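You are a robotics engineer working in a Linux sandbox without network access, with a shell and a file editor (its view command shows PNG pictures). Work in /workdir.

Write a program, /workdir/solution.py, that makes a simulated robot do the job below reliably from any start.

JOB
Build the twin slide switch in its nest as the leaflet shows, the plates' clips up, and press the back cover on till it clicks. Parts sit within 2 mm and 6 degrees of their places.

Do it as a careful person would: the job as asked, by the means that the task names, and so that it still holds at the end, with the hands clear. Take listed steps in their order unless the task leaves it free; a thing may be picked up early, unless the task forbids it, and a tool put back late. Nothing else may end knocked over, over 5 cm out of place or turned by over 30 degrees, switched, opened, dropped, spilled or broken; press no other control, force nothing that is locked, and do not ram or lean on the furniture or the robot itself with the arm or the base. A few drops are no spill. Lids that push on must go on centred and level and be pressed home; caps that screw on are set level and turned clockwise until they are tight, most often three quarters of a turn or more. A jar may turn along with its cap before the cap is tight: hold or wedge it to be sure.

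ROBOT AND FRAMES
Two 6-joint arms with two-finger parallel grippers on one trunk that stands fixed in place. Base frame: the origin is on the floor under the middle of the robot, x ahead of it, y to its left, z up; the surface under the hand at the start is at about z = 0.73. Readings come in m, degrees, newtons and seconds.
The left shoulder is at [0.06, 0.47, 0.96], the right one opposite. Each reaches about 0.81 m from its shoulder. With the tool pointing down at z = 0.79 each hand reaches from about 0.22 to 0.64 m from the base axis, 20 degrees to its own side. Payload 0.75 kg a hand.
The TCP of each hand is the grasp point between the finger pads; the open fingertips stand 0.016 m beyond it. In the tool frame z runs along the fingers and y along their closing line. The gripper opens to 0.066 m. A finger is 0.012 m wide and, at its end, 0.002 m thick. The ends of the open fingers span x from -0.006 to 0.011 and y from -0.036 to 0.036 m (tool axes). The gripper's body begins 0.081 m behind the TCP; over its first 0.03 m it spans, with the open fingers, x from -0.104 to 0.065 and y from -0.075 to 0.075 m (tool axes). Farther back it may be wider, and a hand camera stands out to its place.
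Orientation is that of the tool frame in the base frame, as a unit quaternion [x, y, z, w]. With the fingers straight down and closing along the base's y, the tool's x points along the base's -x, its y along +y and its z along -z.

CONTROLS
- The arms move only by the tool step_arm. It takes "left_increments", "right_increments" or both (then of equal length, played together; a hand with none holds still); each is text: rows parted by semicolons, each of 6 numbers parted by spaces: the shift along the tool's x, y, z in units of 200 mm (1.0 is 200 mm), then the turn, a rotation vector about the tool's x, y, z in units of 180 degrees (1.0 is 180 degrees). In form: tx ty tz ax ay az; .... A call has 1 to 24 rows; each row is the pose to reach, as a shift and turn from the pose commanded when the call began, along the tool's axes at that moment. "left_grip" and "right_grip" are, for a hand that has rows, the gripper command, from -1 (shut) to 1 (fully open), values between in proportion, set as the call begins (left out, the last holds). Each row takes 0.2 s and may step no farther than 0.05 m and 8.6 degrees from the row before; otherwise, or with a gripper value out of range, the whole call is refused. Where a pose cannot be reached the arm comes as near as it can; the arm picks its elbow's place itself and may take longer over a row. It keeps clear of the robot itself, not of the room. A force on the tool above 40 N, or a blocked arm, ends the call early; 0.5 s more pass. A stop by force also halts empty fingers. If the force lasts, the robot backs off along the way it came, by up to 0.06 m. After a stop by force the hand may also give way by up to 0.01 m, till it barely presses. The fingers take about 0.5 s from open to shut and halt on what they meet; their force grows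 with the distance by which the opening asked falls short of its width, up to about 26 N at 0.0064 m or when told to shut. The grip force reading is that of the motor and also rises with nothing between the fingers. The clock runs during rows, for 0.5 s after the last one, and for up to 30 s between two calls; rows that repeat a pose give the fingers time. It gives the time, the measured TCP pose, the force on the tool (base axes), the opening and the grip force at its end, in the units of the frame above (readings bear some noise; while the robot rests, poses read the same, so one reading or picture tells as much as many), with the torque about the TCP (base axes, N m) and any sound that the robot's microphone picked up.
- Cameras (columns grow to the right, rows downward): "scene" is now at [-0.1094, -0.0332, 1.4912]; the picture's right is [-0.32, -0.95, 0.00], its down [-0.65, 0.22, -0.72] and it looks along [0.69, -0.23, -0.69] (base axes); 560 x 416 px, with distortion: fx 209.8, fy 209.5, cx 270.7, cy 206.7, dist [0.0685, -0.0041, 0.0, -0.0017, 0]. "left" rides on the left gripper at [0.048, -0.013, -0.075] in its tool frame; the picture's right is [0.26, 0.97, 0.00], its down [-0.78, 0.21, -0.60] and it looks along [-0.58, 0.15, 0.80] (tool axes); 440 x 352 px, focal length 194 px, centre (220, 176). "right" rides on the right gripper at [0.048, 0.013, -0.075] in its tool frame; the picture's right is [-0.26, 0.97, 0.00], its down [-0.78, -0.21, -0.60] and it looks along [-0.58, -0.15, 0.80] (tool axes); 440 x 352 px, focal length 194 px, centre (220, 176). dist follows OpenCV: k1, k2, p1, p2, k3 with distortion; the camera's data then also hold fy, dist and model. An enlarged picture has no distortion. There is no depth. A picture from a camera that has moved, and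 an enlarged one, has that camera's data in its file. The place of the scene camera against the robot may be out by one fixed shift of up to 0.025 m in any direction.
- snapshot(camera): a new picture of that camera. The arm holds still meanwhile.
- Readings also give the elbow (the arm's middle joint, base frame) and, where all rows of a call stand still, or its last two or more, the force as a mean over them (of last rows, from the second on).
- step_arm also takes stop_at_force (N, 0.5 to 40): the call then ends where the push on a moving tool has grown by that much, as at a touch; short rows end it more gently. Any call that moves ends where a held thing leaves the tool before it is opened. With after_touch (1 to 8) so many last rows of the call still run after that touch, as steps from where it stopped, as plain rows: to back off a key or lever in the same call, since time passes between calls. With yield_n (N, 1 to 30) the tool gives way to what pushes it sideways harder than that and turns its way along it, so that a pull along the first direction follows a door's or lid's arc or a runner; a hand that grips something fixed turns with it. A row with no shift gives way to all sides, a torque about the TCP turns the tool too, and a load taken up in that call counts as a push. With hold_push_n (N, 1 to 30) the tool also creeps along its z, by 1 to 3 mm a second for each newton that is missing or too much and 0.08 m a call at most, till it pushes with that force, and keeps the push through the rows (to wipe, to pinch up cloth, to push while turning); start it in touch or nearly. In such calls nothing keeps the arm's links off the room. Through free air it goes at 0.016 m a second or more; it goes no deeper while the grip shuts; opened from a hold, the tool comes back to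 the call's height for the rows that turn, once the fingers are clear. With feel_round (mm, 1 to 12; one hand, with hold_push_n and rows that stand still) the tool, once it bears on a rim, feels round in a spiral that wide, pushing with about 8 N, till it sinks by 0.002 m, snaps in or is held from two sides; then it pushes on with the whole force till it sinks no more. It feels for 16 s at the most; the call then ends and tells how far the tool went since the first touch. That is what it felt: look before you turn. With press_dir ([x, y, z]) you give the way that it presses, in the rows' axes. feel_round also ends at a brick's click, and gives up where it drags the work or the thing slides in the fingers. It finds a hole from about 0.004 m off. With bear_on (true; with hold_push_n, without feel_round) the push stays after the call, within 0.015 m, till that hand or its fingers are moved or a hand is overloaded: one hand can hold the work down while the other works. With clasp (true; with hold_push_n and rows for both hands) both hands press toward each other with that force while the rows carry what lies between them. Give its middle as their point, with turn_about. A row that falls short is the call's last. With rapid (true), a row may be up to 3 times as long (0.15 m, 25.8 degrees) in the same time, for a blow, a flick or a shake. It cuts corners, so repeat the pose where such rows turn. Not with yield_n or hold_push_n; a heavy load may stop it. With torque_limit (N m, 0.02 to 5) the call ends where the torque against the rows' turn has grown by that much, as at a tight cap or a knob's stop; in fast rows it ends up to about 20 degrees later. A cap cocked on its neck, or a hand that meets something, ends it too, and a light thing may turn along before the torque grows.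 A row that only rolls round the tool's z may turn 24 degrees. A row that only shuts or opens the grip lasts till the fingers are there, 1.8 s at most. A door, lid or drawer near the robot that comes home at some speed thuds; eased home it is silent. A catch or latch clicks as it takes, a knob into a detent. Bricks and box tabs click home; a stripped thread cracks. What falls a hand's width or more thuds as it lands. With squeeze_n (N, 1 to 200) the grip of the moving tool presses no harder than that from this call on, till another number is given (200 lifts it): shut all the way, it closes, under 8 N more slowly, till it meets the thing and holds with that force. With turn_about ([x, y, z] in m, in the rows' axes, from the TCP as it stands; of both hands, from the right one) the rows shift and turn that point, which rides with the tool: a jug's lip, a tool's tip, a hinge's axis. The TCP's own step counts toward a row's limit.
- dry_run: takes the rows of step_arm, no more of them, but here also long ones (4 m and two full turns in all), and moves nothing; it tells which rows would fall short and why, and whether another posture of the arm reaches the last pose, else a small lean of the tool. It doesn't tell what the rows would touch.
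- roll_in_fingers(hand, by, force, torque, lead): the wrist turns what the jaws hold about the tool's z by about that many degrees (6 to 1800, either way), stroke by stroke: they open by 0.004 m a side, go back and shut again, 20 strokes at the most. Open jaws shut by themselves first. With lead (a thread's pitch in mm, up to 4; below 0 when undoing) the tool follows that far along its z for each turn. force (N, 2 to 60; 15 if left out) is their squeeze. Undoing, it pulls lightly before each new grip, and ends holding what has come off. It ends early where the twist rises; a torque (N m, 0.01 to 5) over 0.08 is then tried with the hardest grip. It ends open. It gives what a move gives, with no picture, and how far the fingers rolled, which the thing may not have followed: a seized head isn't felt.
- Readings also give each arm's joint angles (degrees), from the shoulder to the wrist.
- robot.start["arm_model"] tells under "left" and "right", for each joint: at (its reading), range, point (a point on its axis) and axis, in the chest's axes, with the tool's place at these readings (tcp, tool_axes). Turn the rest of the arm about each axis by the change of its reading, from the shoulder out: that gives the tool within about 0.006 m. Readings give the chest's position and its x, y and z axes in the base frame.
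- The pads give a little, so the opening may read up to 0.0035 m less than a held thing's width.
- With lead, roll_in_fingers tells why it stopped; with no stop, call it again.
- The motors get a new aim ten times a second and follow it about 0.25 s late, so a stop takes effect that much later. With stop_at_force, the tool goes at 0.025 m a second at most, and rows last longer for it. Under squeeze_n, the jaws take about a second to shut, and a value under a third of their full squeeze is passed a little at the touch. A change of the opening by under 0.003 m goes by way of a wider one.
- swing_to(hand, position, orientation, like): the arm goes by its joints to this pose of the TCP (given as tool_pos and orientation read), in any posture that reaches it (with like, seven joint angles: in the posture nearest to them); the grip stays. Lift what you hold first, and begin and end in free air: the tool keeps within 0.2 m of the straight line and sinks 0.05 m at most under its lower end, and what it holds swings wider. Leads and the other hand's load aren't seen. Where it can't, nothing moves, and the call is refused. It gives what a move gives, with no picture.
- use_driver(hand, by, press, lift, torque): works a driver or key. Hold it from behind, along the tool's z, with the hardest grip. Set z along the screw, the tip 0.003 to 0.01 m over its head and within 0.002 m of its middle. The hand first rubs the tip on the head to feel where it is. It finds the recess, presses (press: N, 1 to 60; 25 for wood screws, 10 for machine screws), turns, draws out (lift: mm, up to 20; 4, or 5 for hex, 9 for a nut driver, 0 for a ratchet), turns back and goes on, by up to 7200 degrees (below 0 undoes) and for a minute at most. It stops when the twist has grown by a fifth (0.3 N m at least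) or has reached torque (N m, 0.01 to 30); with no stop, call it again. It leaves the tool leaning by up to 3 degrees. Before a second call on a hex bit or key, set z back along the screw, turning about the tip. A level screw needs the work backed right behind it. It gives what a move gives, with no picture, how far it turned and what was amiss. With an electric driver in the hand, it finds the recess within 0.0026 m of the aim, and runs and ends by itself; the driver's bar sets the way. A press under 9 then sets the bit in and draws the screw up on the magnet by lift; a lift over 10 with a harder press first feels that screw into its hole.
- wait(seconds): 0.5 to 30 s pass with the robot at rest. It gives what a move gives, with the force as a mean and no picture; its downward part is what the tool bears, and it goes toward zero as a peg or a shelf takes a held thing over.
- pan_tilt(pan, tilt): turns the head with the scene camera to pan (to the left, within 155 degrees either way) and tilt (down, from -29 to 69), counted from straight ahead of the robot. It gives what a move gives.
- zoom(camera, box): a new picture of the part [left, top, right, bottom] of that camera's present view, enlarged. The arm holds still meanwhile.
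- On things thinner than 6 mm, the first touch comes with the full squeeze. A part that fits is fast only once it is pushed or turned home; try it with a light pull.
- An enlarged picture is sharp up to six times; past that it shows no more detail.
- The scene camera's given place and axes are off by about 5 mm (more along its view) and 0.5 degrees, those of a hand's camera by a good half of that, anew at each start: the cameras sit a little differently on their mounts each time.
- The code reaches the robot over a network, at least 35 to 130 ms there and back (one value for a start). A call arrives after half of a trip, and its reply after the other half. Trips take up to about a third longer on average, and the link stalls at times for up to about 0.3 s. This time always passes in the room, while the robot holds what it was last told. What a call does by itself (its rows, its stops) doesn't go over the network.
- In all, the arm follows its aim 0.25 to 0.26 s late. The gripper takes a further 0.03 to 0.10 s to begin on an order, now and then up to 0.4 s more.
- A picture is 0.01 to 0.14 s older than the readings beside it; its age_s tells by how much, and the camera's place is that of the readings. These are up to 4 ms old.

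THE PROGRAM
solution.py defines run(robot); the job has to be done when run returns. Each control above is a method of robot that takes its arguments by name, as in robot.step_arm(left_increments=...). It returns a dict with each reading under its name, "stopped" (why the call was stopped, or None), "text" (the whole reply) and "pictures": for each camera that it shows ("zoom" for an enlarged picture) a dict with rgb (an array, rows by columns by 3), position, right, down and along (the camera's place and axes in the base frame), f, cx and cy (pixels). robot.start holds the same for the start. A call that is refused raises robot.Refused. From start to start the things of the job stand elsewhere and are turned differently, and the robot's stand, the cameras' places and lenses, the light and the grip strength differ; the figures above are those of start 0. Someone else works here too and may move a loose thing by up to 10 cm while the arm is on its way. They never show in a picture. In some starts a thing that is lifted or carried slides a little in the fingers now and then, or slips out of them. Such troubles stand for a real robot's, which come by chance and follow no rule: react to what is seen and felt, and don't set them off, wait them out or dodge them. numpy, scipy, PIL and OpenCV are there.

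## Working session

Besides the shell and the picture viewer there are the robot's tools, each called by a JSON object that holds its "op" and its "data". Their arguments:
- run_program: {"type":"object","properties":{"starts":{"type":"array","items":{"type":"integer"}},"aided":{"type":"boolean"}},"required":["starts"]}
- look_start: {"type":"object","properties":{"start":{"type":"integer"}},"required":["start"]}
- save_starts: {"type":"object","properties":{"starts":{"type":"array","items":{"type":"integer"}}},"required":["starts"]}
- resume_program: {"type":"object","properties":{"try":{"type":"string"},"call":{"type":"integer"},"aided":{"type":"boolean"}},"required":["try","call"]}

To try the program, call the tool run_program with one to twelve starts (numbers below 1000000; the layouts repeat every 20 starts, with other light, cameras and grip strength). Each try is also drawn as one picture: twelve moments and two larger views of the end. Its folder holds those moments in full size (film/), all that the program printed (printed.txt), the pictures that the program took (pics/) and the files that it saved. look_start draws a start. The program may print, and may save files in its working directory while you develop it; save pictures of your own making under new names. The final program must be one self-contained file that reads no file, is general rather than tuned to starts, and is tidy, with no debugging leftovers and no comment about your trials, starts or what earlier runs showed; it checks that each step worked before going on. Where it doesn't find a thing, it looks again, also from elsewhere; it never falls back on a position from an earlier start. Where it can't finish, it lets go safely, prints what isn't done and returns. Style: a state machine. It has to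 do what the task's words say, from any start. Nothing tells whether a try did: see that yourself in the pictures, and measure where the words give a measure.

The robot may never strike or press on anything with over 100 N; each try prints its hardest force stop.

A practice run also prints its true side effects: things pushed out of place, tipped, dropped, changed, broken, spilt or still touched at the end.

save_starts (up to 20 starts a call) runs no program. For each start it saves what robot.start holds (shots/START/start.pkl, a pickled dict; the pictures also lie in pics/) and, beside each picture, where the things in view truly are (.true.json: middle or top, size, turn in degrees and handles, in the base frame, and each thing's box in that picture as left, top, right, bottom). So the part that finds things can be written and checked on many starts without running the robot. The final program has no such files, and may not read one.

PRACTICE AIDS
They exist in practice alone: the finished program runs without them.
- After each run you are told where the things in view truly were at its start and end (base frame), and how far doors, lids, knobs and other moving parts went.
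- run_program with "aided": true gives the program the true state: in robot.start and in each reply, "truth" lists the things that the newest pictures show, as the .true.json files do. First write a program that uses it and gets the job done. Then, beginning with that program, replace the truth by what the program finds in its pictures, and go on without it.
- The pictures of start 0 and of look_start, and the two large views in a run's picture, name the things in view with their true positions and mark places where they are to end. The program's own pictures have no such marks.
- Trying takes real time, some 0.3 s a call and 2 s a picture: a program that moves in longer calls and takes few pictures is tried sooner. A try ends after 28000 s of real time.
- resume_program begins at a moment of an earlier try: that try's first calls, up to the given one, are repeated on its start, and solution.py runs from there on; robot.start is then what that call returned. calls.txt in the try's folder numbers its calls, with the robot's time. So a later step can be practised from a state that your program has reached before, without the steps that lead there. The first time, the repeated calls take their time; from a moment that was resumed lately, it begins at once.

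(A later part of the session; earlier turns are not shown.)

```bash
cd /workdir && cat src/p4_arm.py
```

```text
# ---------------------------------------------------------------- the arms

class Trouble(Exception):
    """A step didn't work."""


class Arm:
    """One arm with its soft joints and its hand camera.

    The true joint angles differ from their readings, and the arm's base from its place on the map.
    A Kalman filter learns these biases from every sight of a known thing. Public poses are true poses.
    """
    LIMITS = np.array([[-168, -98, 2, -168, 15, -168], [168, 68.5, 170, 168, 120, 168]]) * DEG
    STIFFNESS = np.array([170, 170, 250, 60, 60, 30])
    MOST_LAG = np.array([0.2, 0.25, 0.5, 0.4, 0.6, 0.5]) * DEG
    REACH = 0.597
    OPEN = 66 * MM
    RUN_UP = 21 * MM

    def __init__(self, robot, side):
        self.robot, self.side = robot, side
        model = robot.start['arm_model'][side]
        shoulder, elbow, wrist = np.array(model['point'])[[1, 3, 5]]
        self.shoulder = shoulder + robot.start['chest position']
        self.upper, self.lower, self.hand = norm(np.array([elbow - shoulder, wrist - elbow, model['tcp'] - wrist]))
        ahead = (wrist - shoulder) * [1, 1, 0]
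        self.bend = np.arctan2((elbow - shoulder) @ ahead / norm(ahead), (elbow - shoulder)[2]) - model['at'][1] * DEG
        self.signs = np.array([-1, 1, 1, -1, 1, -1]) if side == 'left' else np.ones(6)
        self.bias = np.zeros(9)
        self.doubt = np.diag(np.r_[np.array([0.7, 0.6, 0.8, 2, 1.2, 2]) * DEG, np.array([15, 15, 1]) * MM] ** 2)
        self.extra_lag = np.zeros((2, 6))
        self.command = self.aim = self.travel = None
        self.heard_click = False
        self.note(robot.start)
        self.mount = inverse(self.read) @ Picture(robot.start['pictures'][side]).pose
        self.camera = self.mount

    # kinematics

    def forward(self, q):
        """The read pose of the tool at these joint angles, and its Jacobian."""
        links = (shift(self.shoulder), np.eye(4), shift(self.upper * turn(self.bend * Y)[:3, 2]),
                 shift(self.lower * Z), np.eye(4), np.eye(4))
        pose, axes, pivots = np.eye(4), [], []
        for link, axis, value in zip(links, (Z, Y, Y, Z, Y, Z), q):
            pose = pose @ link @ turn(value * axis)
            axes.append(pose[:3, :3] @ axis)
            pivots.append(pose[:3, 3])
        pose = pose @ shift(self.hand * Z)
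        return pose, np.c_[np.cross(axes, pose[:3, 3] - pivots), axes].T

    def joints(self, poses):
        """The joint angles for any number of true poses, and the wrist's distance from the shoulder."""
        axes = poses[..., :3, :3]
        wrist = poses[..., :3, 3] - self.bias[6:] - self.hand * axes[..., 2] - self.shoulder
        reach = norm(wrist)
        cosine = (np.minimum(reach, self.REACH + 5 * MM) ** 2 - self.upper ** 2 - self.lower ** 2)
        elbow = np.arccos(np.clip(cosine / (2 * self.upper * self.lower), -1, 1))
        yaw = np.arctan2(wrist[..., 1], wrist[..., 0])
        raised = np.arccos(wrist[..., 2] / reach) - np.arctan2(self.lower * np.sin(elbow),
                                                               self.upper + self.lower * np.cos(elbow))
        ahead = np.stack([np.cos(yaw), np.sin(yaw), 0 * yaw], -1)
        sin, cos = np.sin(raised + elbow)[..., None], np.cos(raised + elbow)[..., None]
        M = np.stack([ahead * cos - Z * sin, np.cross(Z, ahead), ahead * sin + Z * cos], -2) @ axes
        q = np.stack([yaw, raised - self.bend, elbow + self.bend, np.arctan2(M[..., 1, 2], M[..., 0, 2]),
                      np.arccos(np.clip(M[..., 2, 2], -1, 1)), np.arctan2(M[..., 2, 1], -M[..., 2, 0])], -1)
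        return q - self.bias[:6], reach

    def strain(self, poses):
        """How awkward poses are for this arm; infinite where it can't take them."""
        q, reach = self.joints(poses)
        within = np.all((q > self.LIMITS[0]) & (q < self.LIMITS[1]), -1) & (reach < self.REACH) & (reach > 0.27)
        eye = (poses @ self.mount[:, 3])[..., :3] - poses[..., :3, 3]
        awkward = np.stack([(reach - 0.56) / 0.03, (q[..., 1] / DEG - 62) / 6, (np.abs(q[..., 5]) / DEG - 150) / 20,
                            np.arccos(np.clip(-poses[..., 2, 2], -1, 1)) / (35 * DEG), (0.85 - eye[..., 2] / norm(eye)) / 0.3])
        return np.where(within, np.sum(np.maximum(awkward, 0) ** 2, 0), np.inf)

    def true(self, q):
        return shift(self.bias[6:]) @ self.forward(q + self.bias[:6])[0]

    @property
    def pose(self):
        return self.true(self.q)

    def sway(self, point):
        """How the biases move a point that is seen from the hand, and how they turn the view."""
        rates = self.forward(self.q + self.bias[:6])[1]
        rates[:3] += np.cross(rates[3:].T, point - self.pose[:3, 3]).T
        return np.c_[rates, np.eye(6, 3)]

    def spread(self, point):
        """How far a thing at that point may seem shifted (mm) and turned (degrees) to the hand's camera."""
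        rates = self.sway(point)
        return np.sqrt(np.diag(rates @ self.doubt @ rates.T)) / UNITS

    def learn(self, seen, known, doubt):
        """Corrects the biases by a thing that was seen in one pose and is known to have another.
        Tells whether the two agree well enough to be believed."""
        rates, miss = self.sway(seen[:3, 3]), difference(known, seen)
        weight = inverse(rates @ self.doubt @ rates.T + doubt)
        dbg('  learn', self.side, miss / UNITS, 'chi %.0f' % (miss @ weight @ miss), 'sd', np.sqrt(np.diag(doubt)) / UNITS)  #DBG
        if miss @ weight @ miss > 40:
            self.doubt *= 2
            return False
        gain = self.doubt @ rates.T @ weight
        self.bias += gain @ miss
        self.doubt += np.diag(np.r_[[0.05 * DEG] * 6, [0.2 * MM] * 3] ** 2) - gain @ rates @ self.doubt
        dbg('    bias', self.bias[:6] / DEG, self.bias[6:] / MM)  #DBG
        return True

    # readings and pictures

    def note(self, reply):
        self.heard_click |= any(sound in str(reply.get('heard')) for sound in ('snap', 'click'))
        dbg('  HEARD', reply['heard']) if reply.get('heard') else None  #DBG
        self.gap = reply[f'{self.side}_finger_gap']
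        self.read = shift(reply[f'{self.side}_tool_pos'])
        self.read[:3, :3] = Rotation.from_quat(reply[f'{self.side}_orientation']).as_matrix()
        q = np.delete(reply[f'{self.side}_joint angles'], 2) * DEG * self.signs
        pose, jacobian = self.forward(q)
        self.q = q + least_change(jacobian, difference(self.read, pose), 0.03 * MM, 0.04 * DEG, np.full(6, 0.04 * DEG))

    def look(self, points):
        self.note(self.robot.wait(seconds=0.5))
        picture = zoom(self.robot, self.side, self.pose @ self.mount, points)
        picture.pose = self.pose @ self.camera
        return picture

    def fingers(self):
        return Fingers(self.gap), self.pose

    def calibrate(self):
        """Finds out where the camera sits on its mount, from a picture of the fingers."""
        fingers = Fingers(self.gap)
        picture = self.look(apply(self.pose, fingers.point[fingers.point[:, 2] > -12 * MM] * [1.3, 1.15, 1.5]))
        starts = [self.pose @ shift(3 * MM * step) for step in np.r_[[0 * X], np.eye(3), -np.eye(3)]]
        spread = (4, 4, 4, 0.25, 0.25, 0.25)
        found = max((fit(picture, fingers, 'dark', pose, spread, reach=4, prior=self.pose) for pose in starts), key=QUALITY)
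        if found.quality > 0.4:
            self.camera = inverse(found.pose) @ picture.pose
        return found.quality > 0.4

    # moves

    def lag(self, q, way):
        """How far the command must lie beyond the joints to move them each way (-1, 1) or to hold them (0)."""
        lever = self.forward(q)[1][2]
        upper, lower = np.sin(q[1] + self.bend), np.sin(q[1] + q[2])
        sag = np.array([0, -0.68 - 1.14 * upper, 0.31 - 0.76 * lower, 1.75 * lever[3], 1.55 * lever[4], 0])
        friction = np.array([0.15, 0.75 + 0.6 * upper, 0.35, 0.15, 0.25, 0.13])
        return (sag + way * friction) * DEG + ((1 - way) * self.extra_lag[0] + (1 + way) * self.extra_lag[1]) / 2

    def swing(self, q):
        pose = self.forward(q)[0]
        reply = self.robot.swing_to(hand=self.side, position=pose[:3, 3].tolist(),
                                    orientation=Rotation.from_matrix(pose[:3, :3]).as_quat().tolist(),
                                    like=np.insert(q * self.signs / DEG, 2, 0).tolist())
        self.command = pose
        self.check(reply)

    def check(self, reply):
        self.note(reply)
        if reply['stopped']:
            dbg('  STOPPED', reply['stopped'])  #DBG
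            raise Trouble(f'the {self.side} arm was held up')

    def relax(self):
        """Commands the joints to stay where they are, so that they neither creep nor press."""
        self.swing(self.q + self.lag(self.q, 0))

    def play(self, commands, **options):
        """Sends commanded poses as rows of step_arm."""
        rows = []
        for before, after in zip([self.command] + commands, commands):
            count = 1 + int(max(norm(after[:3, 3] - before[:3, 3]) / 0.045, angle(after, before) / (8.3 * DEG)))
            rows += [blend(before, after, (k + 1) / count) for k in range(count)]
        for first in range(0, len(rows), 24):
            steps = [inverse(self.command) @ row for row in rows[first:first + 24]]
            text = '; '.join(' '.join(f'{v:.7f}' for v in np.r_[T[:3, 3] / 0.2, rotvec(T) / np.pi]) for T in steps)
            reply = self.robot.step_arm(**{f'{self.side}_increments': text}, **options)
            self.command = self.command @ steps[-1]
            self.check(reply)

    def glide(self, path, **options):
        """Follows true poses with the joints' friction taken up, and comes to rest at the last."""
        joints = self.joints(np.array(path))[0]
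        ways = np.clip(np.diff(np.r_[[self.q], joints], axis=0) / (0.03 * DEG), -1, 1)
        stops = [(self.q, ways[0]), *zip(joints, ways), *[(joints[-1], ways[-1])] * 2, (joints[-1], 0)]
        self.play([self.forward(q + self.lag(q, way))[0] for q, way in stops], **options)

    def line(self, target, step=8 * MM, **options):
        start = self.pose
        count = 1 + int(max(norm(target[:3, 3] - start[:3, 3]) / step, angle(target, start) / (4 * DEG)))
        self.glide([blend(start, target, (k + 1) / count) for k in range(count)], **options)

    def rise(self, height, **options):
        self.line(shift(height * Z) @ self.pose, **options)

    def lower_to(self, target, learn=0.0):
        """Comes straight down onto a nearby pose, as exactly as the arm can.

        A joint only keeps a steady lag behind its command while it turns, so all six are kept turning,
        the quick wrist joints as little as that allows. In free air, a share of the miss can be learnt.
        """
        self.aim = self.joints(target)[0]
        rates = self.forward(self.aim)[1]
        travels = np.array([(yaw, 0, elbow, 0, 0, 0) for yaw in (-0.4, -0.25, 0.25, 0.4) for elbow in np.arange(-4, -1.1, 0.2)]) * DEG
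        travels[:, [1, 3, 4]] = np.linalg.solve(rates[:3, [1, 3, 4]], (-self.RUN_UP * Z - travels @ rates[:3].T).T).T
        wrist = np.abs(travels[:, 3:5]) / DEG
        travel = self.travel = travels[np.argmin(norm(wrist) + 4 * np.maximum(0.7 - wrist, 0).sum(1) - 0.1 * travels[:, 2] / DEG)]
        roll = rates[5] @ travel / -rates[5, 5]
        travel[5] = np.copysign(max(abs(roll), 0.6 * DEG), roll)
        way = np.sign(travel)
        self.swing(self.aim - travel + self.lag(self.aim, -way))
        self.swing(self.aim + self.lag(self.aim, way))
        if learn:
            dbg('  swing end', difference(self.pose, target) / UNITS)  #DBG
            self.note(self.robot.wait(seconds=0.5))
            if self.pose[2, 3] < target[2, 3] + 3 * MM:
                self.extra_lag += learn * np.array([way < 0, way > 0]) * (self.aim - self.q)
                self.extra_lag = np.clip(self.extra_lag, -self.MOST_LAG, self.MOST_LAG)
        dbg('  lower_to miss', difference(self.pose, target) / UNITS, 'q', np.round(self.q / DEG), 'travel', travel / DEG)  #DBG

    def touch_down(self, depth):
        """Carries the last descent on in small steps, till the tool has sunk by that depth or is held up."""
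        floor = self.pose[2, 3] - depth
        while self.pose[2, 3] > floor:
            before = self.read[2, 3]
            self.aim = self.aim + self.travel * 3 * MM / self.RUN_UP
            self.swing(self.aim + self.lag(self.aim, np.sign(self.travel)))
            dbg('  sink miss', difference(self.read, self.forward(self.aim)[0]) / UNITS)  #DBG
            if self.read[2, 3] > max(before - 1.2 * MM, self.forward(self.aim)[0][2, 3] + 6.5 * MM):
                break

    def bearing(self, q, force):
        """The joint command with which a tool that is held up at q pushes straight down with about that force."""
        torques = self.forward(q)[1][2] * -force
        return q + self.lag(q, np.clip(2 * torques, -1, 1)) + torques / self.STIFFNESS

    def press(self, q, force):
        self.play([self.forward(self.bearing(q, force))[0]] * 3)

    def rub(self, middle, moves, force):
        """Bears down lightly while the wrist leads the tool through moves (x, y, twist) about a pose."""
        q = self.joints(middle)[0]
        turns = np.linalg.solve(self.forward(q)[1][[0, 1, 5], 3:], np.transpose(moves)).T
        self.play([self.forward(self.bearing(q, force) + np.r_[0, 0, 0, wrist])[0] for wrist in turns])
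        self.aim = self.q

    def circle(self, middle, radius):
        """Rubs once round a pose, so that a part on a rim slips in."""
        phase = np.arange(11) * np.pi / 4 + radius / MM * 4
        self.rub(middle, np.c_[radius * np.cos(phase), radius * np.sin(phase), 0.8 * DEG * np.sin(1.7 * phase)], 1.5)

    def sweep(self, middle, way, lead, width, force):
        """Rubs to and fro along a line in ever shorter strokes. In spite of friction, they end at the lead."""
        rows = np.arange(1, 23 if width < 5 * MM else 47)
        strokes = np.minimum(1.2 * (1 - rows / rows[-1]), 1) * width * np.sin(rows * np.pi / 4)
        self.rub(middle, np.outer(lead + np.r_[strokes, 0, 0], way * (1, 1, 0)), force)

    def jaws(self, gap):
        """Opens or shuts the fingers where the tool stands."""
        self.play([self.command], **self.grip(gap))

    def grip(self, gap):
        return {f'{self.side}_grip': float(np.clip(2 * gap / self.OPEN - 1, -1, 1))}


def least_change(jacobian, miss, shift_slack, turn_slack, freedom):
    """The joint change that makes up a miss of the tool, by weighted least squares."""
    rates = jacobian * freedom
    return freedom * (rates.T @ np.linalg.solve(rates @ rates.T + np.diag(np.repeat([shift_slack, turn_slack], 3) ** 2), miss))
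```

```bash
cd /workdir && cat src/p5_plan.py
```

```text
# ---------------------------------------------------------------- kinds of things and their grasps

# Where to grip, in a part's frame (mm): the closing line, the width there, the point that the fingers
# aim at, how low and how far past that point their tips may go, the range of leans (degrees, counted
# toward the camera's side), a cost, and whether the part can be seated when it is held like this.
Hold = namedtuple('Hold', 'closing width aim floor depth leans cost final', defaults=(0, False))


class Kind:
    """A kind of thing: its looks, the ways it can lie (tilts in degrees) and a table of grasps."""

    def __init__(self, name, shape, colour, tilts=((0, 0),), holds=()):
        self.name, self.shape, self.colour = name, shape, colour
        self.rests = [self.grounded(turn(np.r_[tilt, 0] * DEG) @ shift(-shape.centre), 0) for tilt in tilts]
        self.askew = [self.grounded(turn(16 * DEG * axis) @ self.rests[0], 0) for axis in (X, -X, Y, -Y)]
        grasps = []
        for hold in holds:
            for lean, flip in product(np.arange(hold.leans[0], hold.leans[1] + 1, 5) * DEG, (1, -1)):
                along = np.cross(flip * hold.closing, Z) * np.sin(lean) - Z * np.cos(lean)
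                room = (hold.aim[2] - hold.floor) * MM - Fingers.HALF_WIDTH * abs(np.sin(lean))
                depth = min(room / max(np.cos(lean), 0.01), hold.depth * MM) if abs(lean) < 60 * DEG else hold.depth * MM
                pose = shift(np.array(hold.aim) * MM + depth * along)
                pose[:3, :3] = np.array([np.cross(flip * hold.closing, along), flip * hold.closing, along]).T
                grasps.append((pose @ shift(-Fingers.TIP), hold.width * MM, hold.cost, hold.final))
        if grasps:
            self.grasps, self.widths, self.costs, self.finals = map(np.array, zip(*grasps))

    def bottom(self, pose):
        return apply(pose, self.shape.corners)[..., 2].min()

    def grounded(self, pose, height):
        """The pose, raised or lowered till the lowest corner has this height."""
        return above(pose, height - self.bottom(pose))

    def lying(self, spot, rests=None, step=15):
        """Poses at a spot, for each way of lying and each heading."""
        return [shift(spot) @ turn(heading * DEG * Z) @ rest for rest in (self.rests if rests is None else rests)
                for heading in range(0, 180 if rest[2, 2] > 0.99 and self.shape is not PLATE else 360, step)]

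    def levelled(self, pose):
        """The pose, turned into the nearest way of lying if there is one within a few degrees."""
        ups = [(rest @ flip)[2, :3] for rest in self.rests for flip in (np.eye(4), HALF_TURN)]
        up = pose[:3, :3] @ max(ups, key=lambda u: u @ pose[2, :3])
        return turn(np.cross(up, Z), apply(pose, self.shape.centre)) @ pose if up[2] > np.cos(9 * DEG) else pose


class Thing:
    """A thing on the map. Its slack says how far off its pose may be (mm, degrees).
    Its mishaps are the poses of the tool in which it was missed or lost."""

    def __init__(self, kind, pose):
        self.kind, self.pose, self.mishaps = kind, pose, []
        self.slack = np.array([6, 6, 0.7, 0.4, 0.4, 3])

    @property
    def centre(self):
        return apply(self.pose, self.kind.shape.centre)

    @property
    def body(self):
        return self.kind.shape, self.pose


FRAME_HOLDS = (Hold(X, 54, (0, 0, 14), 7, 7, (-45, 45), final=True),
               *(Hold(Y, 58.6, (x, 0, 14), 7, 7, (-45, 45), 3) for x in (-19.5, 19.5)))
SLIDER_HOLDS = (Hold(Y, 16.8, (0, 0, 22), 15.5, 6, (-80, 80), final=True),
                Hold(Y, 16.8, (0, 0, 25), 17.5, 6, (-30, 30), 2, final=True),
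                Hold(X, 42, (0, 0, 19), 13, 3, (-140, 140), 1))
PLATE_HOLDS = (Hold(Y, 16.9, (0, 0, 10.5), 0.3, 12, (-20, 35), final=True),
               Hold(Y, 16.9, (0, 0, 11.5), 0.3, 12, (-35, -25), 1, final=True),
               Hold(X, 37.2, (0, 0, 2.4), 0.3, 2.1, (-55, 55), 1))
TERMINAL_HOLDS = (Hold(Y, 16.8, (0, 0, 5), 1, 4, (-45, 45), final=True),
                  Hold(X, 46.8, (0, 0, 4.2), 1, 3, (-100, 100), 1))
COVER_HOLDS = (Hold(X, 58.6, (0, 0, 17), 11, 6, (5, 45), final=True),
               Hold(X, 58.6, (0, 0, 17), 11, 6, (-45, 0)), Hold(Y, 63.4, (0, 0, 17), 11, 6, (-45, 45), 12))
TRAVEL = 3.1 * MM  # of a slider, to either side
SLIDER_TILTS = ((0, 0), (0, 40), (90, 0), (180, 0))
THE_NEST = Kind('nest', NEST, 'pale')
THE_RACK = Kind('rack', RACK, 'brown')
THE_HOLDER = Kind('holder', HOLDER, 'brown')
THE_FRAME = Kind('frame', FRAME, 'dark', holds=FRAME_HOLDS)
RED_SLIDER = Kind('red slider', SLIDER, 'red', SLIDER_TILTS, SLIDER_HOLDS)
GREEN_SLIDER = Kind('green slider', SLIDER, 'green', SLIDER_TILTS, SLIDER_HOLDS)
A_PLATE = Kind('switch plate', PLATE, 'pale', ((0, 0), (40, 0), (-40, 0)), PLATE_HOLDS)
A_TERMINAL = Kind('terminal block', TERMINAL, 'brown', ((0, 0), (90, 0)), TERMINAL_HOLDS)
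THE_COVER = Kind('back cover', COVER, 'pale', holds=COVER_HOLDS)

# The leaflet's steps, in mm: each part's seat across the nest and over its foot; the heights at which the part
# enters and is let go; how much higher than that it need not be lowered further, and is still sure to be in;
# how far it may lie off its seat along the channels; how far a fault must move its edges to be believed.
# The nest's y points away from the robot, and a plate's x toward its clip.
Step = namedtuple('Step', 'kind across height entry release stop margin play notice')
STEPS = (Step(THE_FRAME, 0, 15.8, 18.8, 15.8, 0.7, 1.8, 2, 0.65),
         *(Step(kind, across, 5.6, 22.4, 15.5, -3, 1.8, 4, 1.2) for kind, across in ((RED_SLIDER, 18), (GREEN_SLIDER, -18))),
         *(Step(A_PLATE, across, 27.6, 36.4, 27.6, 0.7, 4.5, 0.8, 0.15) for across in (18, -18)),
         *(Step(A_TERMINAL, across, 33, 36.4, 33, 1.3, 1.8, 2, 0.65) for across in (18, -18)),
         Step(THE_COVER, 0, 21.4, 36.4, 22, 0.1, 4.5, np.inf, 0.65))


# ---------------------------------------------------------------- the map of the bench

class Bench:
    """What the cameras have found on the bench, and how high things stand everywhere."""
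    CORNER, CELLS = np.array([0.12, -0.66]), (720, 1320)
    GRID = CORNER + np.dstack(np.mgrid[:CELLS[0]:2, :CELLS[1]:2]) * MM
    PATCHES = list(product((0.33, 0.55), (-0.36, -0.12, 0.12, 0.36), [BENCH]))
    FIXTURES = [THE_NEST, THE_RACK, THE_HOLDER]

    def __init__(self, robot):
        self.robot = robot
        self.fixtures, self.seated, self.loose = [], [], []
        self.letdowns = []  # kinds and places that were mapped but proved of no use
        self.standard = 0.56  # the quality that a sighting must have to get onto the map
        self.camera, self.close_ups = None, {}
        self.clutter = np.zeros(self.CELLS, np.float32)
        self.mat = np.ones(self.GRID.shape[:2], bool)

    @property
    def things(self):
        return self.fixtures + self.seated + self.loose

    def bodies(self, without=None):
        return [thing.body for thing in self.things if thing is not without]

    def lacks(self, kind, wanted):
        return sum(thing.kind is kind for thing in self.fixtures + self.loose) < (self.FIXTURES + wanted).count(kind)

    def complete(self, wanted):
        return not any(self.lacks(kind, wanted) for kind in self.FIXTURES + wanted)

    def close_up(self, spot):
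        """The scene camera's enlarged picture of the patch of bench that the spot lies in."""
        patch = min(self.PATCHES, key=lambda middle: norm(middle - spot))
        if patch not in self.close_ups:
            self.close_ups[patch] = zoom(self.robot, 'scene', self.camera, cube(patch, 30 * MM))
        return self.close_ups[patch]

    def from_above(self, picture, image, height):
        return sample(image, picture.pixels(np.dstack([self.GRID, np.full(self.GRID.shape[:2], BENCH + height)])))

    def blobs(self, kind, picture, fingers):
        """Spots where a picture shows the kind's colour, the likeliest first."""
        known = [thing.body for thing in self.things if thing not in self.fixtures or thing.kind.colour == kind.colour]
        unknown = np.pad(~picture.silhouette(known + fingers, 1)[1:-1, 1:-1], 1)
        colour = self.from_above(picture, picture.colour(kind.colour) * unknown, kind.shape.centre[2] + 4 * MM)
        ground = self.from_above(picture, np.maximum(picture.colour('mat'), picture.silhouette(self.bodies() + fingers, 1)), 0)
        size = kind.shape.radius / (5 * MM)
        score = cv2.GaussianBlur(colour, (0, 0), size) - cv2.GaussianBlur(colour, (0, 0), size * 2)
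        score *= ramp(cv2.GaussianBlur(ground, (0, 0), size * 3), 0.3, 0.3)
        score *= np.all(np.abs(self.GRID - (0.45, 0)) < (0.26, 0.54), 2)
        peaks = (score == cv2.dilate(score, np.ones((int(size) * 4 + 1,) * 2, np.uint8))) & (score > 0.04)
        return self.GRID[peaks][np.argsort(-score[peaks])]

    def find(self, kind, overview, fingers):
        """Looks closely at the likeliest spots for one more thing of a kind. A picture with fingers in it is close enough."""
        best, least = [], self.standard
        rivals = self.loose + [thing for thing in self.seated if thing.kind is kind]
        for x, y in self.blobs(kind, overview, fingers)[:8]:
            spot = np.array([x, y, self.ground(x, y)])
            picture = overview if fingers else self.close_up(spot)
            found = search(picture, kind.shape, kind.colour, kind.lying(spot), 12 * MM + kind.shape.radius / 4,
                           (20, 20, 12, 2, 2, 10), self.bodies() + fingers)
            thing = Thing(kind, kind.levelled(found.pose))
            rises = self.levels(spot) - kind.bottom(thing.pose)
            poses = [picture.slide(thing.pose, thing.centre, rise) for rise in rises]
            odds = np.abs(rises) / 3 if fingers else -rises / 100
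            thing.pose = poses[np.argmin(odds + [self.misfit(kind.shape, pose) for pose in poses])]
            letdowns = sum(other is kind and norm(thing.centre - place) < 20 * MM for other, place in self.letdowns)
            score = found.quality * min(1, found.seen / 0.6) - 0.2 * letdowns
            dbg('    candidate', kind.name, np.round(thing.centre / MM), 'q %.2f seen %.2f' % found[1:3]) if fingers else None  #DBG
            if score > least and all(norm(thing.centre - other.centre) > 12 * MM for other in rivals):
                best, least = [thing], score
            if least > 0.78:
                break
        return best

    def stock(self, wanted, picture, fingers):
        """Adds what the picture shows of the fixtures and wanted parts that are not on the map."""
        for kind in self.FIXTURES:
            if self.lacks(kind, wanted) and (self.fixtures or kind is THE_NEST):
                self.fixtures += [Thing(kind, facing_away(thing.pose)) for thing in self.find(kind, picture, fingers)]
        for kind in sorted(wanted, key=lambda kind: -kind.shape.radius):
            if self.lacks(kind, wanted):
                self.loose += self.find(kind, picture, fingers)

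    def review(self, wanted, picture, fingers):
        """Maps what a hand's picture shows. That counts for more than what was seen before."""
        former, self.loose = self.loose, []
        self.stock(wanted, picture, [fingers])
        fresh = list(self.loose)
        for thing in sorted(former, key=lambda thing: picture.shows(picture.pixels(thing.centre))):
            if self.lacks(thing.kind, wanted) and all(norm(thing.centre - other.centre) > 15 * MM for other in fresh):
                self.loose.append(thing)
        dbg('  review', *['%s%s' % (t.kind.name[:3], np.round(t.centre / MM).astype(int)) for t in fresh], '| dropped', *['%s%s' % (t.kind.name[:3], np.round(t.centre / MM).astype(int)) for t in former if t not in self.loose])  #DBG

    def survey(self, wanted):
        """Maps the fixtures, the wanted parts and whatever else is in the way, by the scene camera.
        Things on the fixtures are hard to see from afar and stay on the map."""
        self.robot.pan_tilt(pan=0, tilt=50)
        self.camera, self.close_ups = Picture(self.robot.snapshot(camera='scene')['pictures']['scene']).pose, {}
        overview = zoom(self.robot, 'scene', self.camera, [(x, y, BENCH) for x in (0.35, 0.7) for y in (-0.5, 0.5)])
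        self.loose = [thing for thing in self.loose if self.support(thing.centre)]
        self.stock(wanted, overview, [])
        free = cv2.medianBlur(np.maximum(overview.colour('mat'), overview.silhouette(self.bodies(), 3)), 5)
        self.mat = self.from_above(overview, free, 0) > 0.4
        solid, clutter = np.maximum.accumulate(self.mat), np.zeros(self.mat.shape, np.float32)
        for height in np.array([2, 8, 16, 26, 40, 60, 90, 130, 200]) * MM:
            solid = solid & (self.from_above(overview, free, height) < 0.4)
            clutter[solid] = height
        self.clutter = cv2.resize(clutter, self.CELLS[::-1], interpolation=cv2.INTER_NEAREST)

    @property
    def nest(self):
        return self.fixtures[0]

    @property
    def strays(self):
        """The loose things that lie in the nest."""
        return [thing for thing in self.loose if self.support(thing.centre) is self.nest]

    def support(self, point, margin=0.0):
        """The fixture under a point, if any."""
        for thing in self.fixtures:
            if np.all(np.abs(apply(inverse(thing.pose), point))[:2] < thing.kind.shape.high.max(0)[:2] + margin):
                return thing

    def move(self, thing, pose):
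        """Corrects a thing's pose, along with those of the things on it."""
        riders = [other for other in self.seated + self.loose if self.support(other.centre) is thing]
        correction = pose @ inverse(thing.pose)
        for other in [thing] + riders:
            other.pose = correction @ other.pose

    def ground(self, x, y):
        """The height of the bench or of a fixture's top at a spot."""
        thing = self.support((x, y, BENCH))
        if thing is None:
            return BENCH
        shape, local = thing.kind.shape, apply(inverse(thing.pose), (x, y, BENCH))
        under = np.all((shape.low - 2 * MM < local)[:, :2] & (local < shape.high + 2 * MM)[:, :2], 1)
        return BENCH + shape.high[under, 2].max(initial=0)

    def levels(self, point):
        """The heights at which a thing may lie around a point."""
        fixture = self.support(point, 8 * MM)
        tops = [fixture.kind.shape.high[:, 2]] if fixture else []
        tops += [np.round(apply(thing.pose, thing.kind.shape.high)[:, 2] - BENCH, 3) for thing in self.seated if fixture is self.nest]
        levels = np.unique(np.concatenate([[0], *tops]))
        return BENCH + levels[np.diff(levels, prepend=-1) > 2 * MM]

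    def misfit(self, shape, pose):
        """By how much more than a trifle a loose thing would float or cut into what it lies on."""
        points = apply(pose, shape.point)
        gaps = [points[:, 2] - BENCH]
        for thing in self.fixtures + self.seated:
            other, there = thing.body
            if norm(thing.centre - pose[:3, 3]) < 0.1:
                gaps += [other.distance(apply(inverse(there), points)), shape.distance(apply(inverse(pose) @ there, other.point))]
        gap = np.concatenate(gaps).min()
        return max(gap - 2 * MM, -2 * (gap + MM), 0)

    def relief(self, without=None):
        """The heights of the known things over the bench, on a grid of millimetres."""
        heights = np.zeros(self.CELLS, np.float32)
        boxes = [corners for shape, pose in self.bodies(without) for corners in apply(pose, shape.corners)]
        for corners in sorted(boxes, key=lambda c: c[:, 2].max()):
            cells = np.round((corners[:, :2] - self.CORNER)[:, ::-1] / MM * 8).astype(np.int32)
            cv2.fillConvexPoly(heights, cv2.convexHull(cells), float(corners[:, 2].max() - BENCH), shift=3)
        return heights

    def free_spots(self, without):
        """Bare spots on the mat within reach of both arms, of the left and of the right."""
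        bare = self.mat & (self.relief(without)[::2, ::2] == 0)
        room = np.minimum(cv2.distanceTransform(bare.astype(np.uint8), cv2.DIST_L2, 5) * 2 * MM, 70 * MM)
        return [np.r_[self.GRID.reshape(-1, 2)[np.argmax(room - 0.2 * norm(self.GRID - wish))], BENCH]
                for wish in ((0.33, 0), (0.38, 0.2), (0.38, -0.2))]


# ---------------------------------------------------------------- planning

def hand_points():
    """Points on the shut hand in the tool frame: x, y, z, the finger's side, and the room they need."""
    rows = [(x, side * y, 16 - back, side, 0.05 * back) for side in (-1, 1) for back in (0, 4, 8, 13, 20, 30, 45, 65)
            for x in (-1.8 - 0.367 * back, 3, 8 + 0.198 * back) for y in (0.1 * back, 1.5 + 0.45 * back)]
    rows += [(x, y, -81, 0, 6) for x in (-25, 25) for y in (-75, -50, 50, 75)]
    rows += [(x, y, -81, 0, 6) for x in (-104, -80, -55, 45, 65) for y in (-28, 0, 28)]
    rows += [(x, y, z, 0, 6) for z in (-125, -200) for x, y in ((-104, 0), (65, 0), (0, -75), (0, 75))]
    return np.array(rows) * [MM, MM, MM, 1, MM]


def pointing(offset):
    """Poses of the tool, with all headings, leans and rolls, that bring a point of its frame to the origin."""
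    return np.array([turn(heading * DEG * Z) @ turn((180 + lean) * DEG * Y) @ turn(roll * DEG * Z) @ shift(-offset)
                     for heading in range(0, 360, 20) for lean in range(5, 50, 5) for roll in range(0, 360, 30)])


class Space:
    """The room that a hand has among the things on the bench and before the robot's own deck."""
    HAND = hand_points()
    DECK_EDGE, DECK_HEIGHT = 0.21, 0.13

    def __init__(self, bench, without=None):
        relief = bench.relief(without)
        relief[:int((self.DECK_EDGE - bench.CORNER[0]) / MM)] = self.DECK_HEIGHT
        self.close, self.near, self.far = (cv2.dilate(heights, cv2.getStructuringElement(cv2.MORPH_ELLIPSE, (size, size)))
                                           for heights, size in ((relief, 3), (relief, 9), (np.maximum(relief, bench.clutter), 21)))
        self.clutter = bench.clutter

    def depths(self, points, poses, maps):
        """How deep the points of the tool lie under each map, at each pose (mm)."""
        world = points @ np.swapaxes(poses[:, :3, :3], 1, 2) + poses[:, None, :3, 3]
        u, v = np.clip(np.round((world[..., :2] - Bench.CORNER) / MM).astype(int), 0, np.array(Bench.CELLS) - 1).T
        return [(BENCH + heights[u, v].T - world[..., 2]) / MM for heights in maps]

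    def cost(self, arm, poses, gaps):
        """What it costs the arm to come down onto each pose with the fingers that far apart."""
        cost = arm.strain(poses)
        able = np.isfinite(cost)
        points = self.HAND[:, :3] + np.broadcast_to(gaps, cost.shape)[able][:, None, None] / 2 * self.HAND[:, 3:4] * Y
        close, near, clutter = (np.maximum((depth + self.HAND[:, 4] / MM).max(1), 0)
                                for depth in self.depths(points, poses[able], (self.close, self.near, self.clutter)))
        cost[able] += np.where(close < 4, 3 * close, np.inf) + 0.15 * np.minimum(near, 8) + 0.2 * np.minimum(clutter, 40)
        return cost

    def path(self, arm, target):
        """A way to a pose through free air: by the joints, lifted and drawn in as far as is needed."""
        start, goal = arm.q, arm.joints(target)[0]
        count = 3 + int(np.max(np.abs(goal - start) / DEG / (2.8, 3, 5, 6, 6, 6.5)))
        shares = np.interp(np.arange(1, count + 1), (0, 1, count - 1, count), (0, 0.5 / (count - 1), 1 - 0.5 / (count - 1), 1))
        direct = np.array([arm.true(start + share * (goal - start)) for share in shares])
        inward = (arm.shoulder - direct[:, :3, 3]) * [1, 1, 0]
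        hump = np.minimum(2 * np.sin(np.pi * shares), 1)[:, None]
        points = np.r_[self.HAND[:, :3] + arm.gap / 2 * self.HAND[:, 3:4] * Y, cube(15 * MM * Z, 25 * MM)]
        options = []
        for lift, pull in product((0, 20, 45, 80), (10, 50, 100)):
            path = direct.copy()
            path[:, :3, 3] += hump * (lift * Z + pull * inward / norm(inward)[:, None]) * MM
            crowding = np.maximum(self.depths(points, path, [self.far])[0].max(1) + 15, 0).sum()
            options.append((crowding + 30 * np.isinf(arm.strain(path)).sum() + 0.1 * (lift + pull), path))
        return list(min(options, key=lambda option: option[0])[1])


Pick = namedtuple('Pick', 'cost arm pose grasp width opening final twist')


class Route:
    """The cheapest ways to get a part to its seat, if need be by laying it down and gripping it anew."""
    REGRASP = 4.0
    # How far a grasp may be slanted, or twisted so that the jaws swivel the part (degrees), and at what cost.
    SKEWS = ((0, 0, 0), (-7, 0, 6), (7, 0, 6), (0, -15, 25), (0, 15, 25), (0, -30, 35), (0, 30, 35))

    def __init__(self, bench, arms, part, seats):
        self.arms, self.part, self.kind, self.seats = arms, part, part.kind, np.reshape(seats, (-1, 4, 4))
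        self.space = Space(bench, part)
        kind, spots = part.kind, bench.free_spots(part)
        poses = sum((kind.lying(spot, kind.rests[:1], 30) for spot in spots), kind.lying(spots[0], kind.rests[1:], 30))
        self.stops = np.array([pose @ flip for pose in poses for flip in (np.eye(4), HALF_TURN)])
        upright = self.stops[:, 2, 2] > 0.99
        self.toll = np.where(upright, self.REGRASP, 2 * self.REGRASP)
        at_stop = np.array([self.space.cost(arm, self.stops[:, None] @ kind.grasps, kind.widths + 10 * MM) for arm in arms])
        at_seat = np.array([self.seat_costs(arm, kind.grasps, kind.widths, kind.finals).min(0, initial=np.inf)
                            for arm in arms])
        self.from_stop = np.where(upright, 100.0 if len(seats) else 0.0, 200.0)
        for _ in range(3):
            self.onward = np.minimum(at_seat, (at_stop + (self.toll + self.from_stop)[:, None]).min(1))
            self.from_stop = np.minimum(self.from_stop, (at_stop + kind.costs + self.onward[:, None]).min((0, 2)))

    def seat_costs(self, arm, grasps, widths, allowed):
        return np.where(allowed, 1.5 * self.space.cost(arm, self.seats[:, None] @ grasps, widths + 4 * MM), np.inf)

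    def best_pick(self, pose, present=None, liking=0, doubt=0):
        """The best grasp of the part where it lies, with some liking for the present arm and its pose."""
        kind, picks = self.kind, []
        level = np.abs((pose @ kind.grasps)[:, 2, 1]) < 0.26
        for (arm, onward), (slant, twist, toll) in product(zip(self.arms, self.onward), self.SKEWS):
            swivel = turn(twist * DEG * Z, apply(pose, kind.shape.centre))
            poses = swivel @ pose @ kind.grasps @ turn(slant * DEG * X, Fingers.TIP) @ shift(-0.06 * abs(slant) * MM * Z)
            change = np.minimum([angle(T, arm.pose) / (20 * DEG) for T in poses], 1.5) if arm is present else 2
            allowed = level & (kind.widths < (20 * MM if twist else Arm.OPEN))
            shunned = sum(12 * ramp(np.abs(poses[:, :3, 1] @ bad[:3, 1]) * (poses[:, :3, 2] @ bad[:3, 2]), 0.95, 0.1)
                          for bad in self.part.mishaps[1:])
            extra = np.where(allowed, kind.costs + onward + toll + liking * change + doubt + shunned, np.inf)
            shut = self.space.cost(arm, poses, kind.widths + 4 * MM)
            for room in (12, 6):
                openings = np.minimum(kind.widths + (room + abs(twist) / 2) * MM, Arm.OPEN)
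                costs = np.maximum(self.space.cost(arm, poses, openings), shut) + extra + 0.15 * (12 - room)
                k = costs.argmin()
                picks.append(Pick(costs[k], arm, poses[k], kind.grasps[k], kind.widths[k], openings[k], kind.finals[k], twist))
        return min(picks, key=lambda pick: pick.cost)

    def destination(self, arm, grasp, width, may_seat):
        """Where a part that is held like this should go, if need be back to where it lay:
        its pose there, and whether that is its seat."""
        at_seat = self.seat_costs(arm, grasp[None], width, may_seat)[:, 0]
        at_stop = self.space.cost(arm, self.stops @ grasp, width + 10 * MM) + self.toll + self.from_stop
        best = np.r_[at_seat, at_stop, 1000].argmin()
        return np.r_[self.seats, self.stops, [self.part.pose]][best], best < len(at_seat)
```

```bash
cd /workdir && sed -n 1,270p src/p6_job.py
```

```text
# ---------------------------------------------------------------- the job

class Job:
    """The state machine. Each state is a method that returns the next state, or None at the end."""
    HOVER = 55 * MM
    PATIENCE = 60
    GOOD = 0.45
    # Where the tries at a seat aim, relative to its middle (mm).
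    AIMS = ((0, 0), (0, 0), (0, 0.9), (0, -0.9), (1, 0), (-1, 0))

    def __init__(self, robot):
        self.robot, self.bench = robot, Bench(robot)
        self.arms = [Arm(robot, side) for side in ('left', 'right')]
        self.steps, self.effort, self.looks, self.tries, self.faults = list(STEPS), 0, 0, 0, 0
        self.arm = self.part = self.route = self.pick = self.grasp = self.goal = None
        self.oriented, self.on_lip, self.slider_offset = False, False, 0.0

    def run(self, state):
        while state:
            self.effort += 1
            if self.effort > self.PATIENCE + 10 * (self.grasp is not None):
                state = self.give_up
            enter(self, state)  #DBG
            try:
                state = state()
            except (Trouble, self.robot.Refused) as trouble:
                print(trouble)
                dbg('TROUBLE', trouble)  #DBG
                state = None if state in (self.give_up, self.finish) else self.recover

    # states: getting to know the bench

    def prepare(self):
        for arm in self.arms:
            arm.relax()
            if not arm.calibrate():
                self.park(arm)
                arm.calibrate()
        return self.survey

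    def survey(self):
        """Maps the bench with the arms out of the way."""
        self.use(None)
        self.bench.survey(self.wanted)
        dbg('  found', *['%s%s' % (t.kind.name[:3], np.round(t.centre / MM).astype(int)) for t in self.bench.things])  #DBG
        return self.orient if self.bench.fixtures and not self.oriented else self.scout

    def orient(self):
        """Lets each hand look at two fixtures, so that its arm learns its biases, and at what lies on them."""
        self.oriented = True
        bench, space, views = self.bench, Space(self.bench), pointing(np.array([-15, 0, 85]) * MM)
        for arm in self.arms:
            costs = np.array([space.cost(arm, shift(thing.centre) @ views, Arm.OPEN) for thing in bench.fixtures])
            costs[1:] += 3
            for k in [k for k in np.argsort(costs.min(1))[:2] if np.isfinite(costs[k].min())]:
                self.use(arm)
                arm.glide(space.path(arm, shift(bench.fixtures[k].centre) @ views[costs[k].argmin()]))
                picture = arm.look(self.surroundings(bench.fixtures[k]))
                if self.sight(picture, bench.fixtures[k]):
                    bench.review(self.wanted, picture, arm.fingers())
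        return self.scout

    def scout(self):
        """Searches the bench with the hands' cameras, patch by patch, while something is missing from the map.
        If what is needed next doesn't turn up, everything is looked at again with less strict eyes."""
        bench, views = self.bench, pointing(np.array([-60, 0, 130]) * MM)
        middle = bench.nest.centre if bench.fixtures else (0.5, 0, BENCH)
        for patch in sorted(bench.PATCHES, key=lambda patch: norm(np.subtract(patch, middle))):
            if bench.complete(self.wanted):
                break
            space, poses = Space(bench), shift(patch) @ views
            costs = np.array([space.cost(arm, poses, Arm.OPEN) + (arm is not self.arm) for arm in self.arms])
            side, k = np.unravel_index(costs.argmin(), costs.shape)
            if np.isfinite(costs[side, k]):
                arm = self.use(self.arms[side])
                arm.glide(space.path(arm, poses[k]), **arm.grip(Arm.OPEN))
                self.look_around(patch)
        if bench.fixtures and any(thing.kind is self.steps[0].kind for thing in bench.loose):
            return self.choose if self.oriented else self.orient
        print(f'the {self.steps[0].kind.name if bench.fixtures else "nest"} is nowhere to be seen')
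        bench.standard -= 0.1
        return self.survey if bench.standard > 0.3 else self.give_up

    # states: taking a part

    def choose(self):
        """Decides on the next part: one that lies astray in the nest, else the one that the leaflet asks for."""
        bench, step = self.bench, self.steps[0]
        parts = bench.strays or [thing for thing in bench.loose if thing.kind is step.kind]
        if not parts:
            return self.survey
        self.slider_offset = self.along(bench.seated[-2].pose) if step.kind is A_PLATE else 0.0
        routes = [Route(bench, self.arms, part, self.seats(step.release) if part.kind is step.kind else []) for part in parts]
        picks = [min(route.best_pick(part.pose), route.best_pick(above(part.pose, 20 * MM), doubt=50), key=attrgetter('cost'))
                 for route, part in zip(routes, parts)]
        self.pick, self.route, self.part = min(zip(picks, routes, parts), key=lambda option: option[0].cost)
        dbg('  part', self.part.kind.name, 'pick', show_pick(self.pick))  #DBG
        if np.isinf(self.pick.cost):
            self.forget_part()
            raise Trouble(f'no hand can get at the {self.part.kind.name}')
        self.looks = 0
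        return self.approach

    def approach(self):
        """Takes a hand over the part and finds the part with that hand's camera."""
        arm = self.use(self.pick.arm)
        arm.glide(Space(self.bench).path(arm, above(self.pick.pose, self.HOVER)), **arm.grip(Arm.OPEN))
        if not self.locate():
            self.forget_part()
            arm.rise(40 * MM)
            self.look_around(self.part.centre)
            return self.choose if self.bench.complete(self.wanted) else self.survey
        self.looks += 1
        self.pick = self.route.best_pick(self.part.pose, arm, self.looks ** 2)
        dbg('  pick', show_pick(self.pick))  #DBG
        if np.isinf(self.pick.cost):
            return self.choose
        return self.grip if self.pick.arm is arm and angle(self.pick.pose, arm.pose) < 25 * DEG else self.approach

    def grip(self):
        """Comes close, measures the part once more and shuts the fingers on it."""
        arm, part, pick, kind = self.arm, self.part, self.pick, self.part.kind
        planned, spread = inverse(part.pose) @ pick.pose, (3, 3, 0.8, 0.6, 0.6, 3)
        arm.line(above(pick.pose, 20 * MM), **arm.grip(pick.opening))
        picture = arm.look(cube(part.centre, 0.7 * kind.shape.radius + 6 * MM))
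        found = search(picture, kind.shape, kind.colour, [part.pose], 6 * MM, spread, self.around(part))
        found = measure(picture, kind.shape, kind.colour, [found.pose], spread, self.around(part))
        dbg('  low look q %.2f' % found.quality, difference(found.pose, part.pose) / UNITS)  #DBG
        if found.quality < self.GOOD:
            arm.rise(self.HOVER - 20 * MM)
            return self.approach
        part.pose = found.pose
        arm.lower_to(part.pose @ planned)
        arm.relax()
        if arm.pose[2, 3] > (part.pose @ planned)[2, 3] + 3.5 * MM:
            dbg('  HIGH', difference(arm.pose, part.pose @ planned) / UNITS)  #DBG
            part.mishaps.append(arm.pose)
            arm.rise(self.HOVER)
            return self.approach
        # The jaws will centre the part and turn it square to them; most of any other miss stays.
        nominal, pinch = inverse(pick.grasp), shift(apply(pick.grasp, Fingers.TIP))
        part.pose = turn(pick.twist * DEG * Z, part.centre) @ part.pose
        miss = difference(inverse(arm.pose) @ part.pose @ pinch, nominal @ pinch) * (1, 0, 1, 0.7, 1, 0.2)
        self.grasp = inverse(shift(miss[:3]) @ turn(miss[3:], Fingers.TIP) @ nominal)
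        arm.jaws(0)
        dbg('  gap', arm.gap / MM, 'of', pick.width / MM)  #DBG
        if not self.holds():
            raise Trouble(f'the fingers missed the {kind.name}')
        return self.lift

    def lift(self):
        arm, part = self.arm, self.part
        self.bench.loose.remove(part)
        self.tries = 0
        if part.kind is self.steps[0].kind is A_PLATE and self.sits(part.pose, 5):
            return self.centre if self.on_lip else self.engage
        arm.rise(self.HOVER)
        self.measure_grasp(arm.look(apply(self.held, part.kind.shape.corners * 1.3)), 1.0)
        return self.carry

    def carry(self):
        """Takes the part to over its seat, or to a free spot if it can't be seated as it is held."""
        arm, bench = self.arm, self.bench
        may_seat = self.pick.final and self.tries < len(self.AIMS) and self.effort < self.PATIENCE
        self.goal, to_seat = self.route.destination(arm, self.grasp, self.pick.width, may_seat)
        top = max(apply(thing.pose, thing.kind.shape.corners)[..., 2].max() for thing in [bench.nest] + bench.seated)
        arm.glide(Space(bench).path(arm, above(self.goal @ self.grasp, top + 22 * MM - self.goal[2, 3] if to_seat else 30 * MM)))
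        return self.align if to_seat else self.set_down

    def set_down(self):
        """Stands the part on the bench, to be taken again in another way."""
        arm, part = self.arm, self.part
        self.measure_grasp(arm.look(apply(self.held, part.kind.shape.corners * 1.3)), 0.7)
        arm.lower_to(above(self.goal @ self.grasp, 3 * MM))
        ground = part.kind.bottom(self.goal)
        arm.touch_down(part.kind.bottom(self.held) - ground)
        dbg('  FELT bench at %.1f' % ((part.kind.bottom(self.held) - ground) / MM))  #DBG
        part.pose = part.kind.grounded(part.kind.levelled(self.held), ground)
        arm.relax()
        self.let_go(12 * MM)
        self.bench.loose.append(part)
        return self.choose

    # states: seating a part

    def align(self):
        """Brings the part to just over its seat, with the nest and the part in one picture."""
        arm, step = self.arm, self.steps[0]
        self.tries += 1
        self.sight_nest()
        if not self.route.destination(arm, self.grasp, self.pick.width, True)[1]:
            return self.carry
        arm.line(self.seat(step.entry + 22) @ self.grasp)
        arm.lower_to(self.seat(step.entry + 4) @ self.grasp, learn=0.6)
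        self.sight_nest()
        return self.insert

    def insert(self):
        """Lowers the part, feels for the way in if it lands on a rim, and lets go only if it has gone deep enough."""
        arm, step = self.arm, self.steps[0]
        for each in self.arms:
            each.heard_click = False
        aside = shift(np.r_[self.AIMS[(self.tries - 1) % len(self.AIMS)], 0] * MM)
        arm.lower_to(self.seat(step.entry - 0.5) @ aside @ self.grasp)
        self.sink()
        for radius in (1.4, 2, 2.5, 3, 3.4):
            level = self.standing
            if not step.margin - 0.5 < level < step.entry - step.release + 3:
                break
            arm.circle(self.seat(step.release + level) @ aside @ self.grasp, radius * MM)
            dbg('  FELT round', difference(inverse(self.seat(step.release)) @ self.held, np.eye(4)) / UNITS)  #DBG
            if self.standing < level - 1.2:
                self.sink()
        if self.standing > step.margin:
            arm.rise((step.entry - step.release - self.standing + 22) * MM)
            return self.align if self.tries < len(self.AIMS) else self.carry
        return self.engage if step.kind is A_PLATE else self.release

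    def engage(self):
        """Sweeps a plate widely along its channel, so that it drops between the lips of its slider and takes that along.
        As this may shift the frame, the frame is measured anew."""
        step, self.slider_offset, lead = self.steps[0], 0.0, 0.0
        for attempt in range(3):
            seat = self.seat(step.release + min(self.standing, 1))
            self.arm.sweep(seat @ self.grasp, seat[:3, 0], lead, 7.5 * MM, 1.5 + attempt)
            dbg('  CENTRE wide %.1f at %.1f' % (self.along(self.held) / MM, self.standing))  #DBG
            if abs(self.along(self.held)) < 1.3 * MM and self.standing < 2:
                break
            lead -= 0.6 * self.along(self.held)
        self.sight_nest()
        return self.align if self.standing > step.margin else self.centre

    def centre(self):
        """Brings a plate to where its slider should be, in gentle strokes."""
        seat, lead = self.seat(self.steps[0].release + self.standing), 0.0
        for attempt in range(8):
            off = self.along(self.held) - self.slider_offset
            dbg('  CENTRE off %.1f at %.1f' % (off / MM, self.standing))  #DBG
            if abs(off) < (0.3 + 0.04 * attempt) * MM:
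                break
            lead -= 0.5 * np.clip(off, -1.5 * MM, 1.5 * MM)
            self.arm.sweep(seat @ self.grasp, seat[:3, 0], lead, 3.2 * MM, 0.6)
        return self.release

    def release(self):
        self.part.pose = self.seat(self.steps[0].height)
        if self.part.kind is not A_PLATE:
            self.arm.relax()
        self.let_go(5 * MM)
        return self.inspect

    def inspect(self):
        """Checks by a picture that the part sits in its place. If not, it counts as loose again."""
        step, part, kind = self.steps[0], self.part, self.part.kind
        picture = self.sight_nest()
        poses = [self.seat(step.height) @ shift(along * MM * X) for along in (0, -2.2, 2.2)]
        found = measure(picture, kind.shape, kind.colour, poses, (2, 2, 0.5, 0.5, 0.5, 3), self.around(part), least=step.notice)
        dbg('  SEATED', kind.name, 'q %.2f' % found.quality, difference(inverse(self.seat(step.height)) @ found.pose, np.eye(4)) / UNITS)  #DBG
        part.pose = found.pose
        if kind is A_PLATE and found.quality >= 0.4:
            self.note_slider(picture)
        # A cover can only have come down that far around the frame.
        if kind is not THE_COVER and (found.quality < 0.4 or self.on_lip or not self.sits(found.pose, step.play + 0.2 * self.faults)):
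            print(f'the {kind.name} does not sit right yet')
            self.faults += 1
            self.bench.loose.append(part)
            return self.choose
        if kind is THE_FRAME:
```

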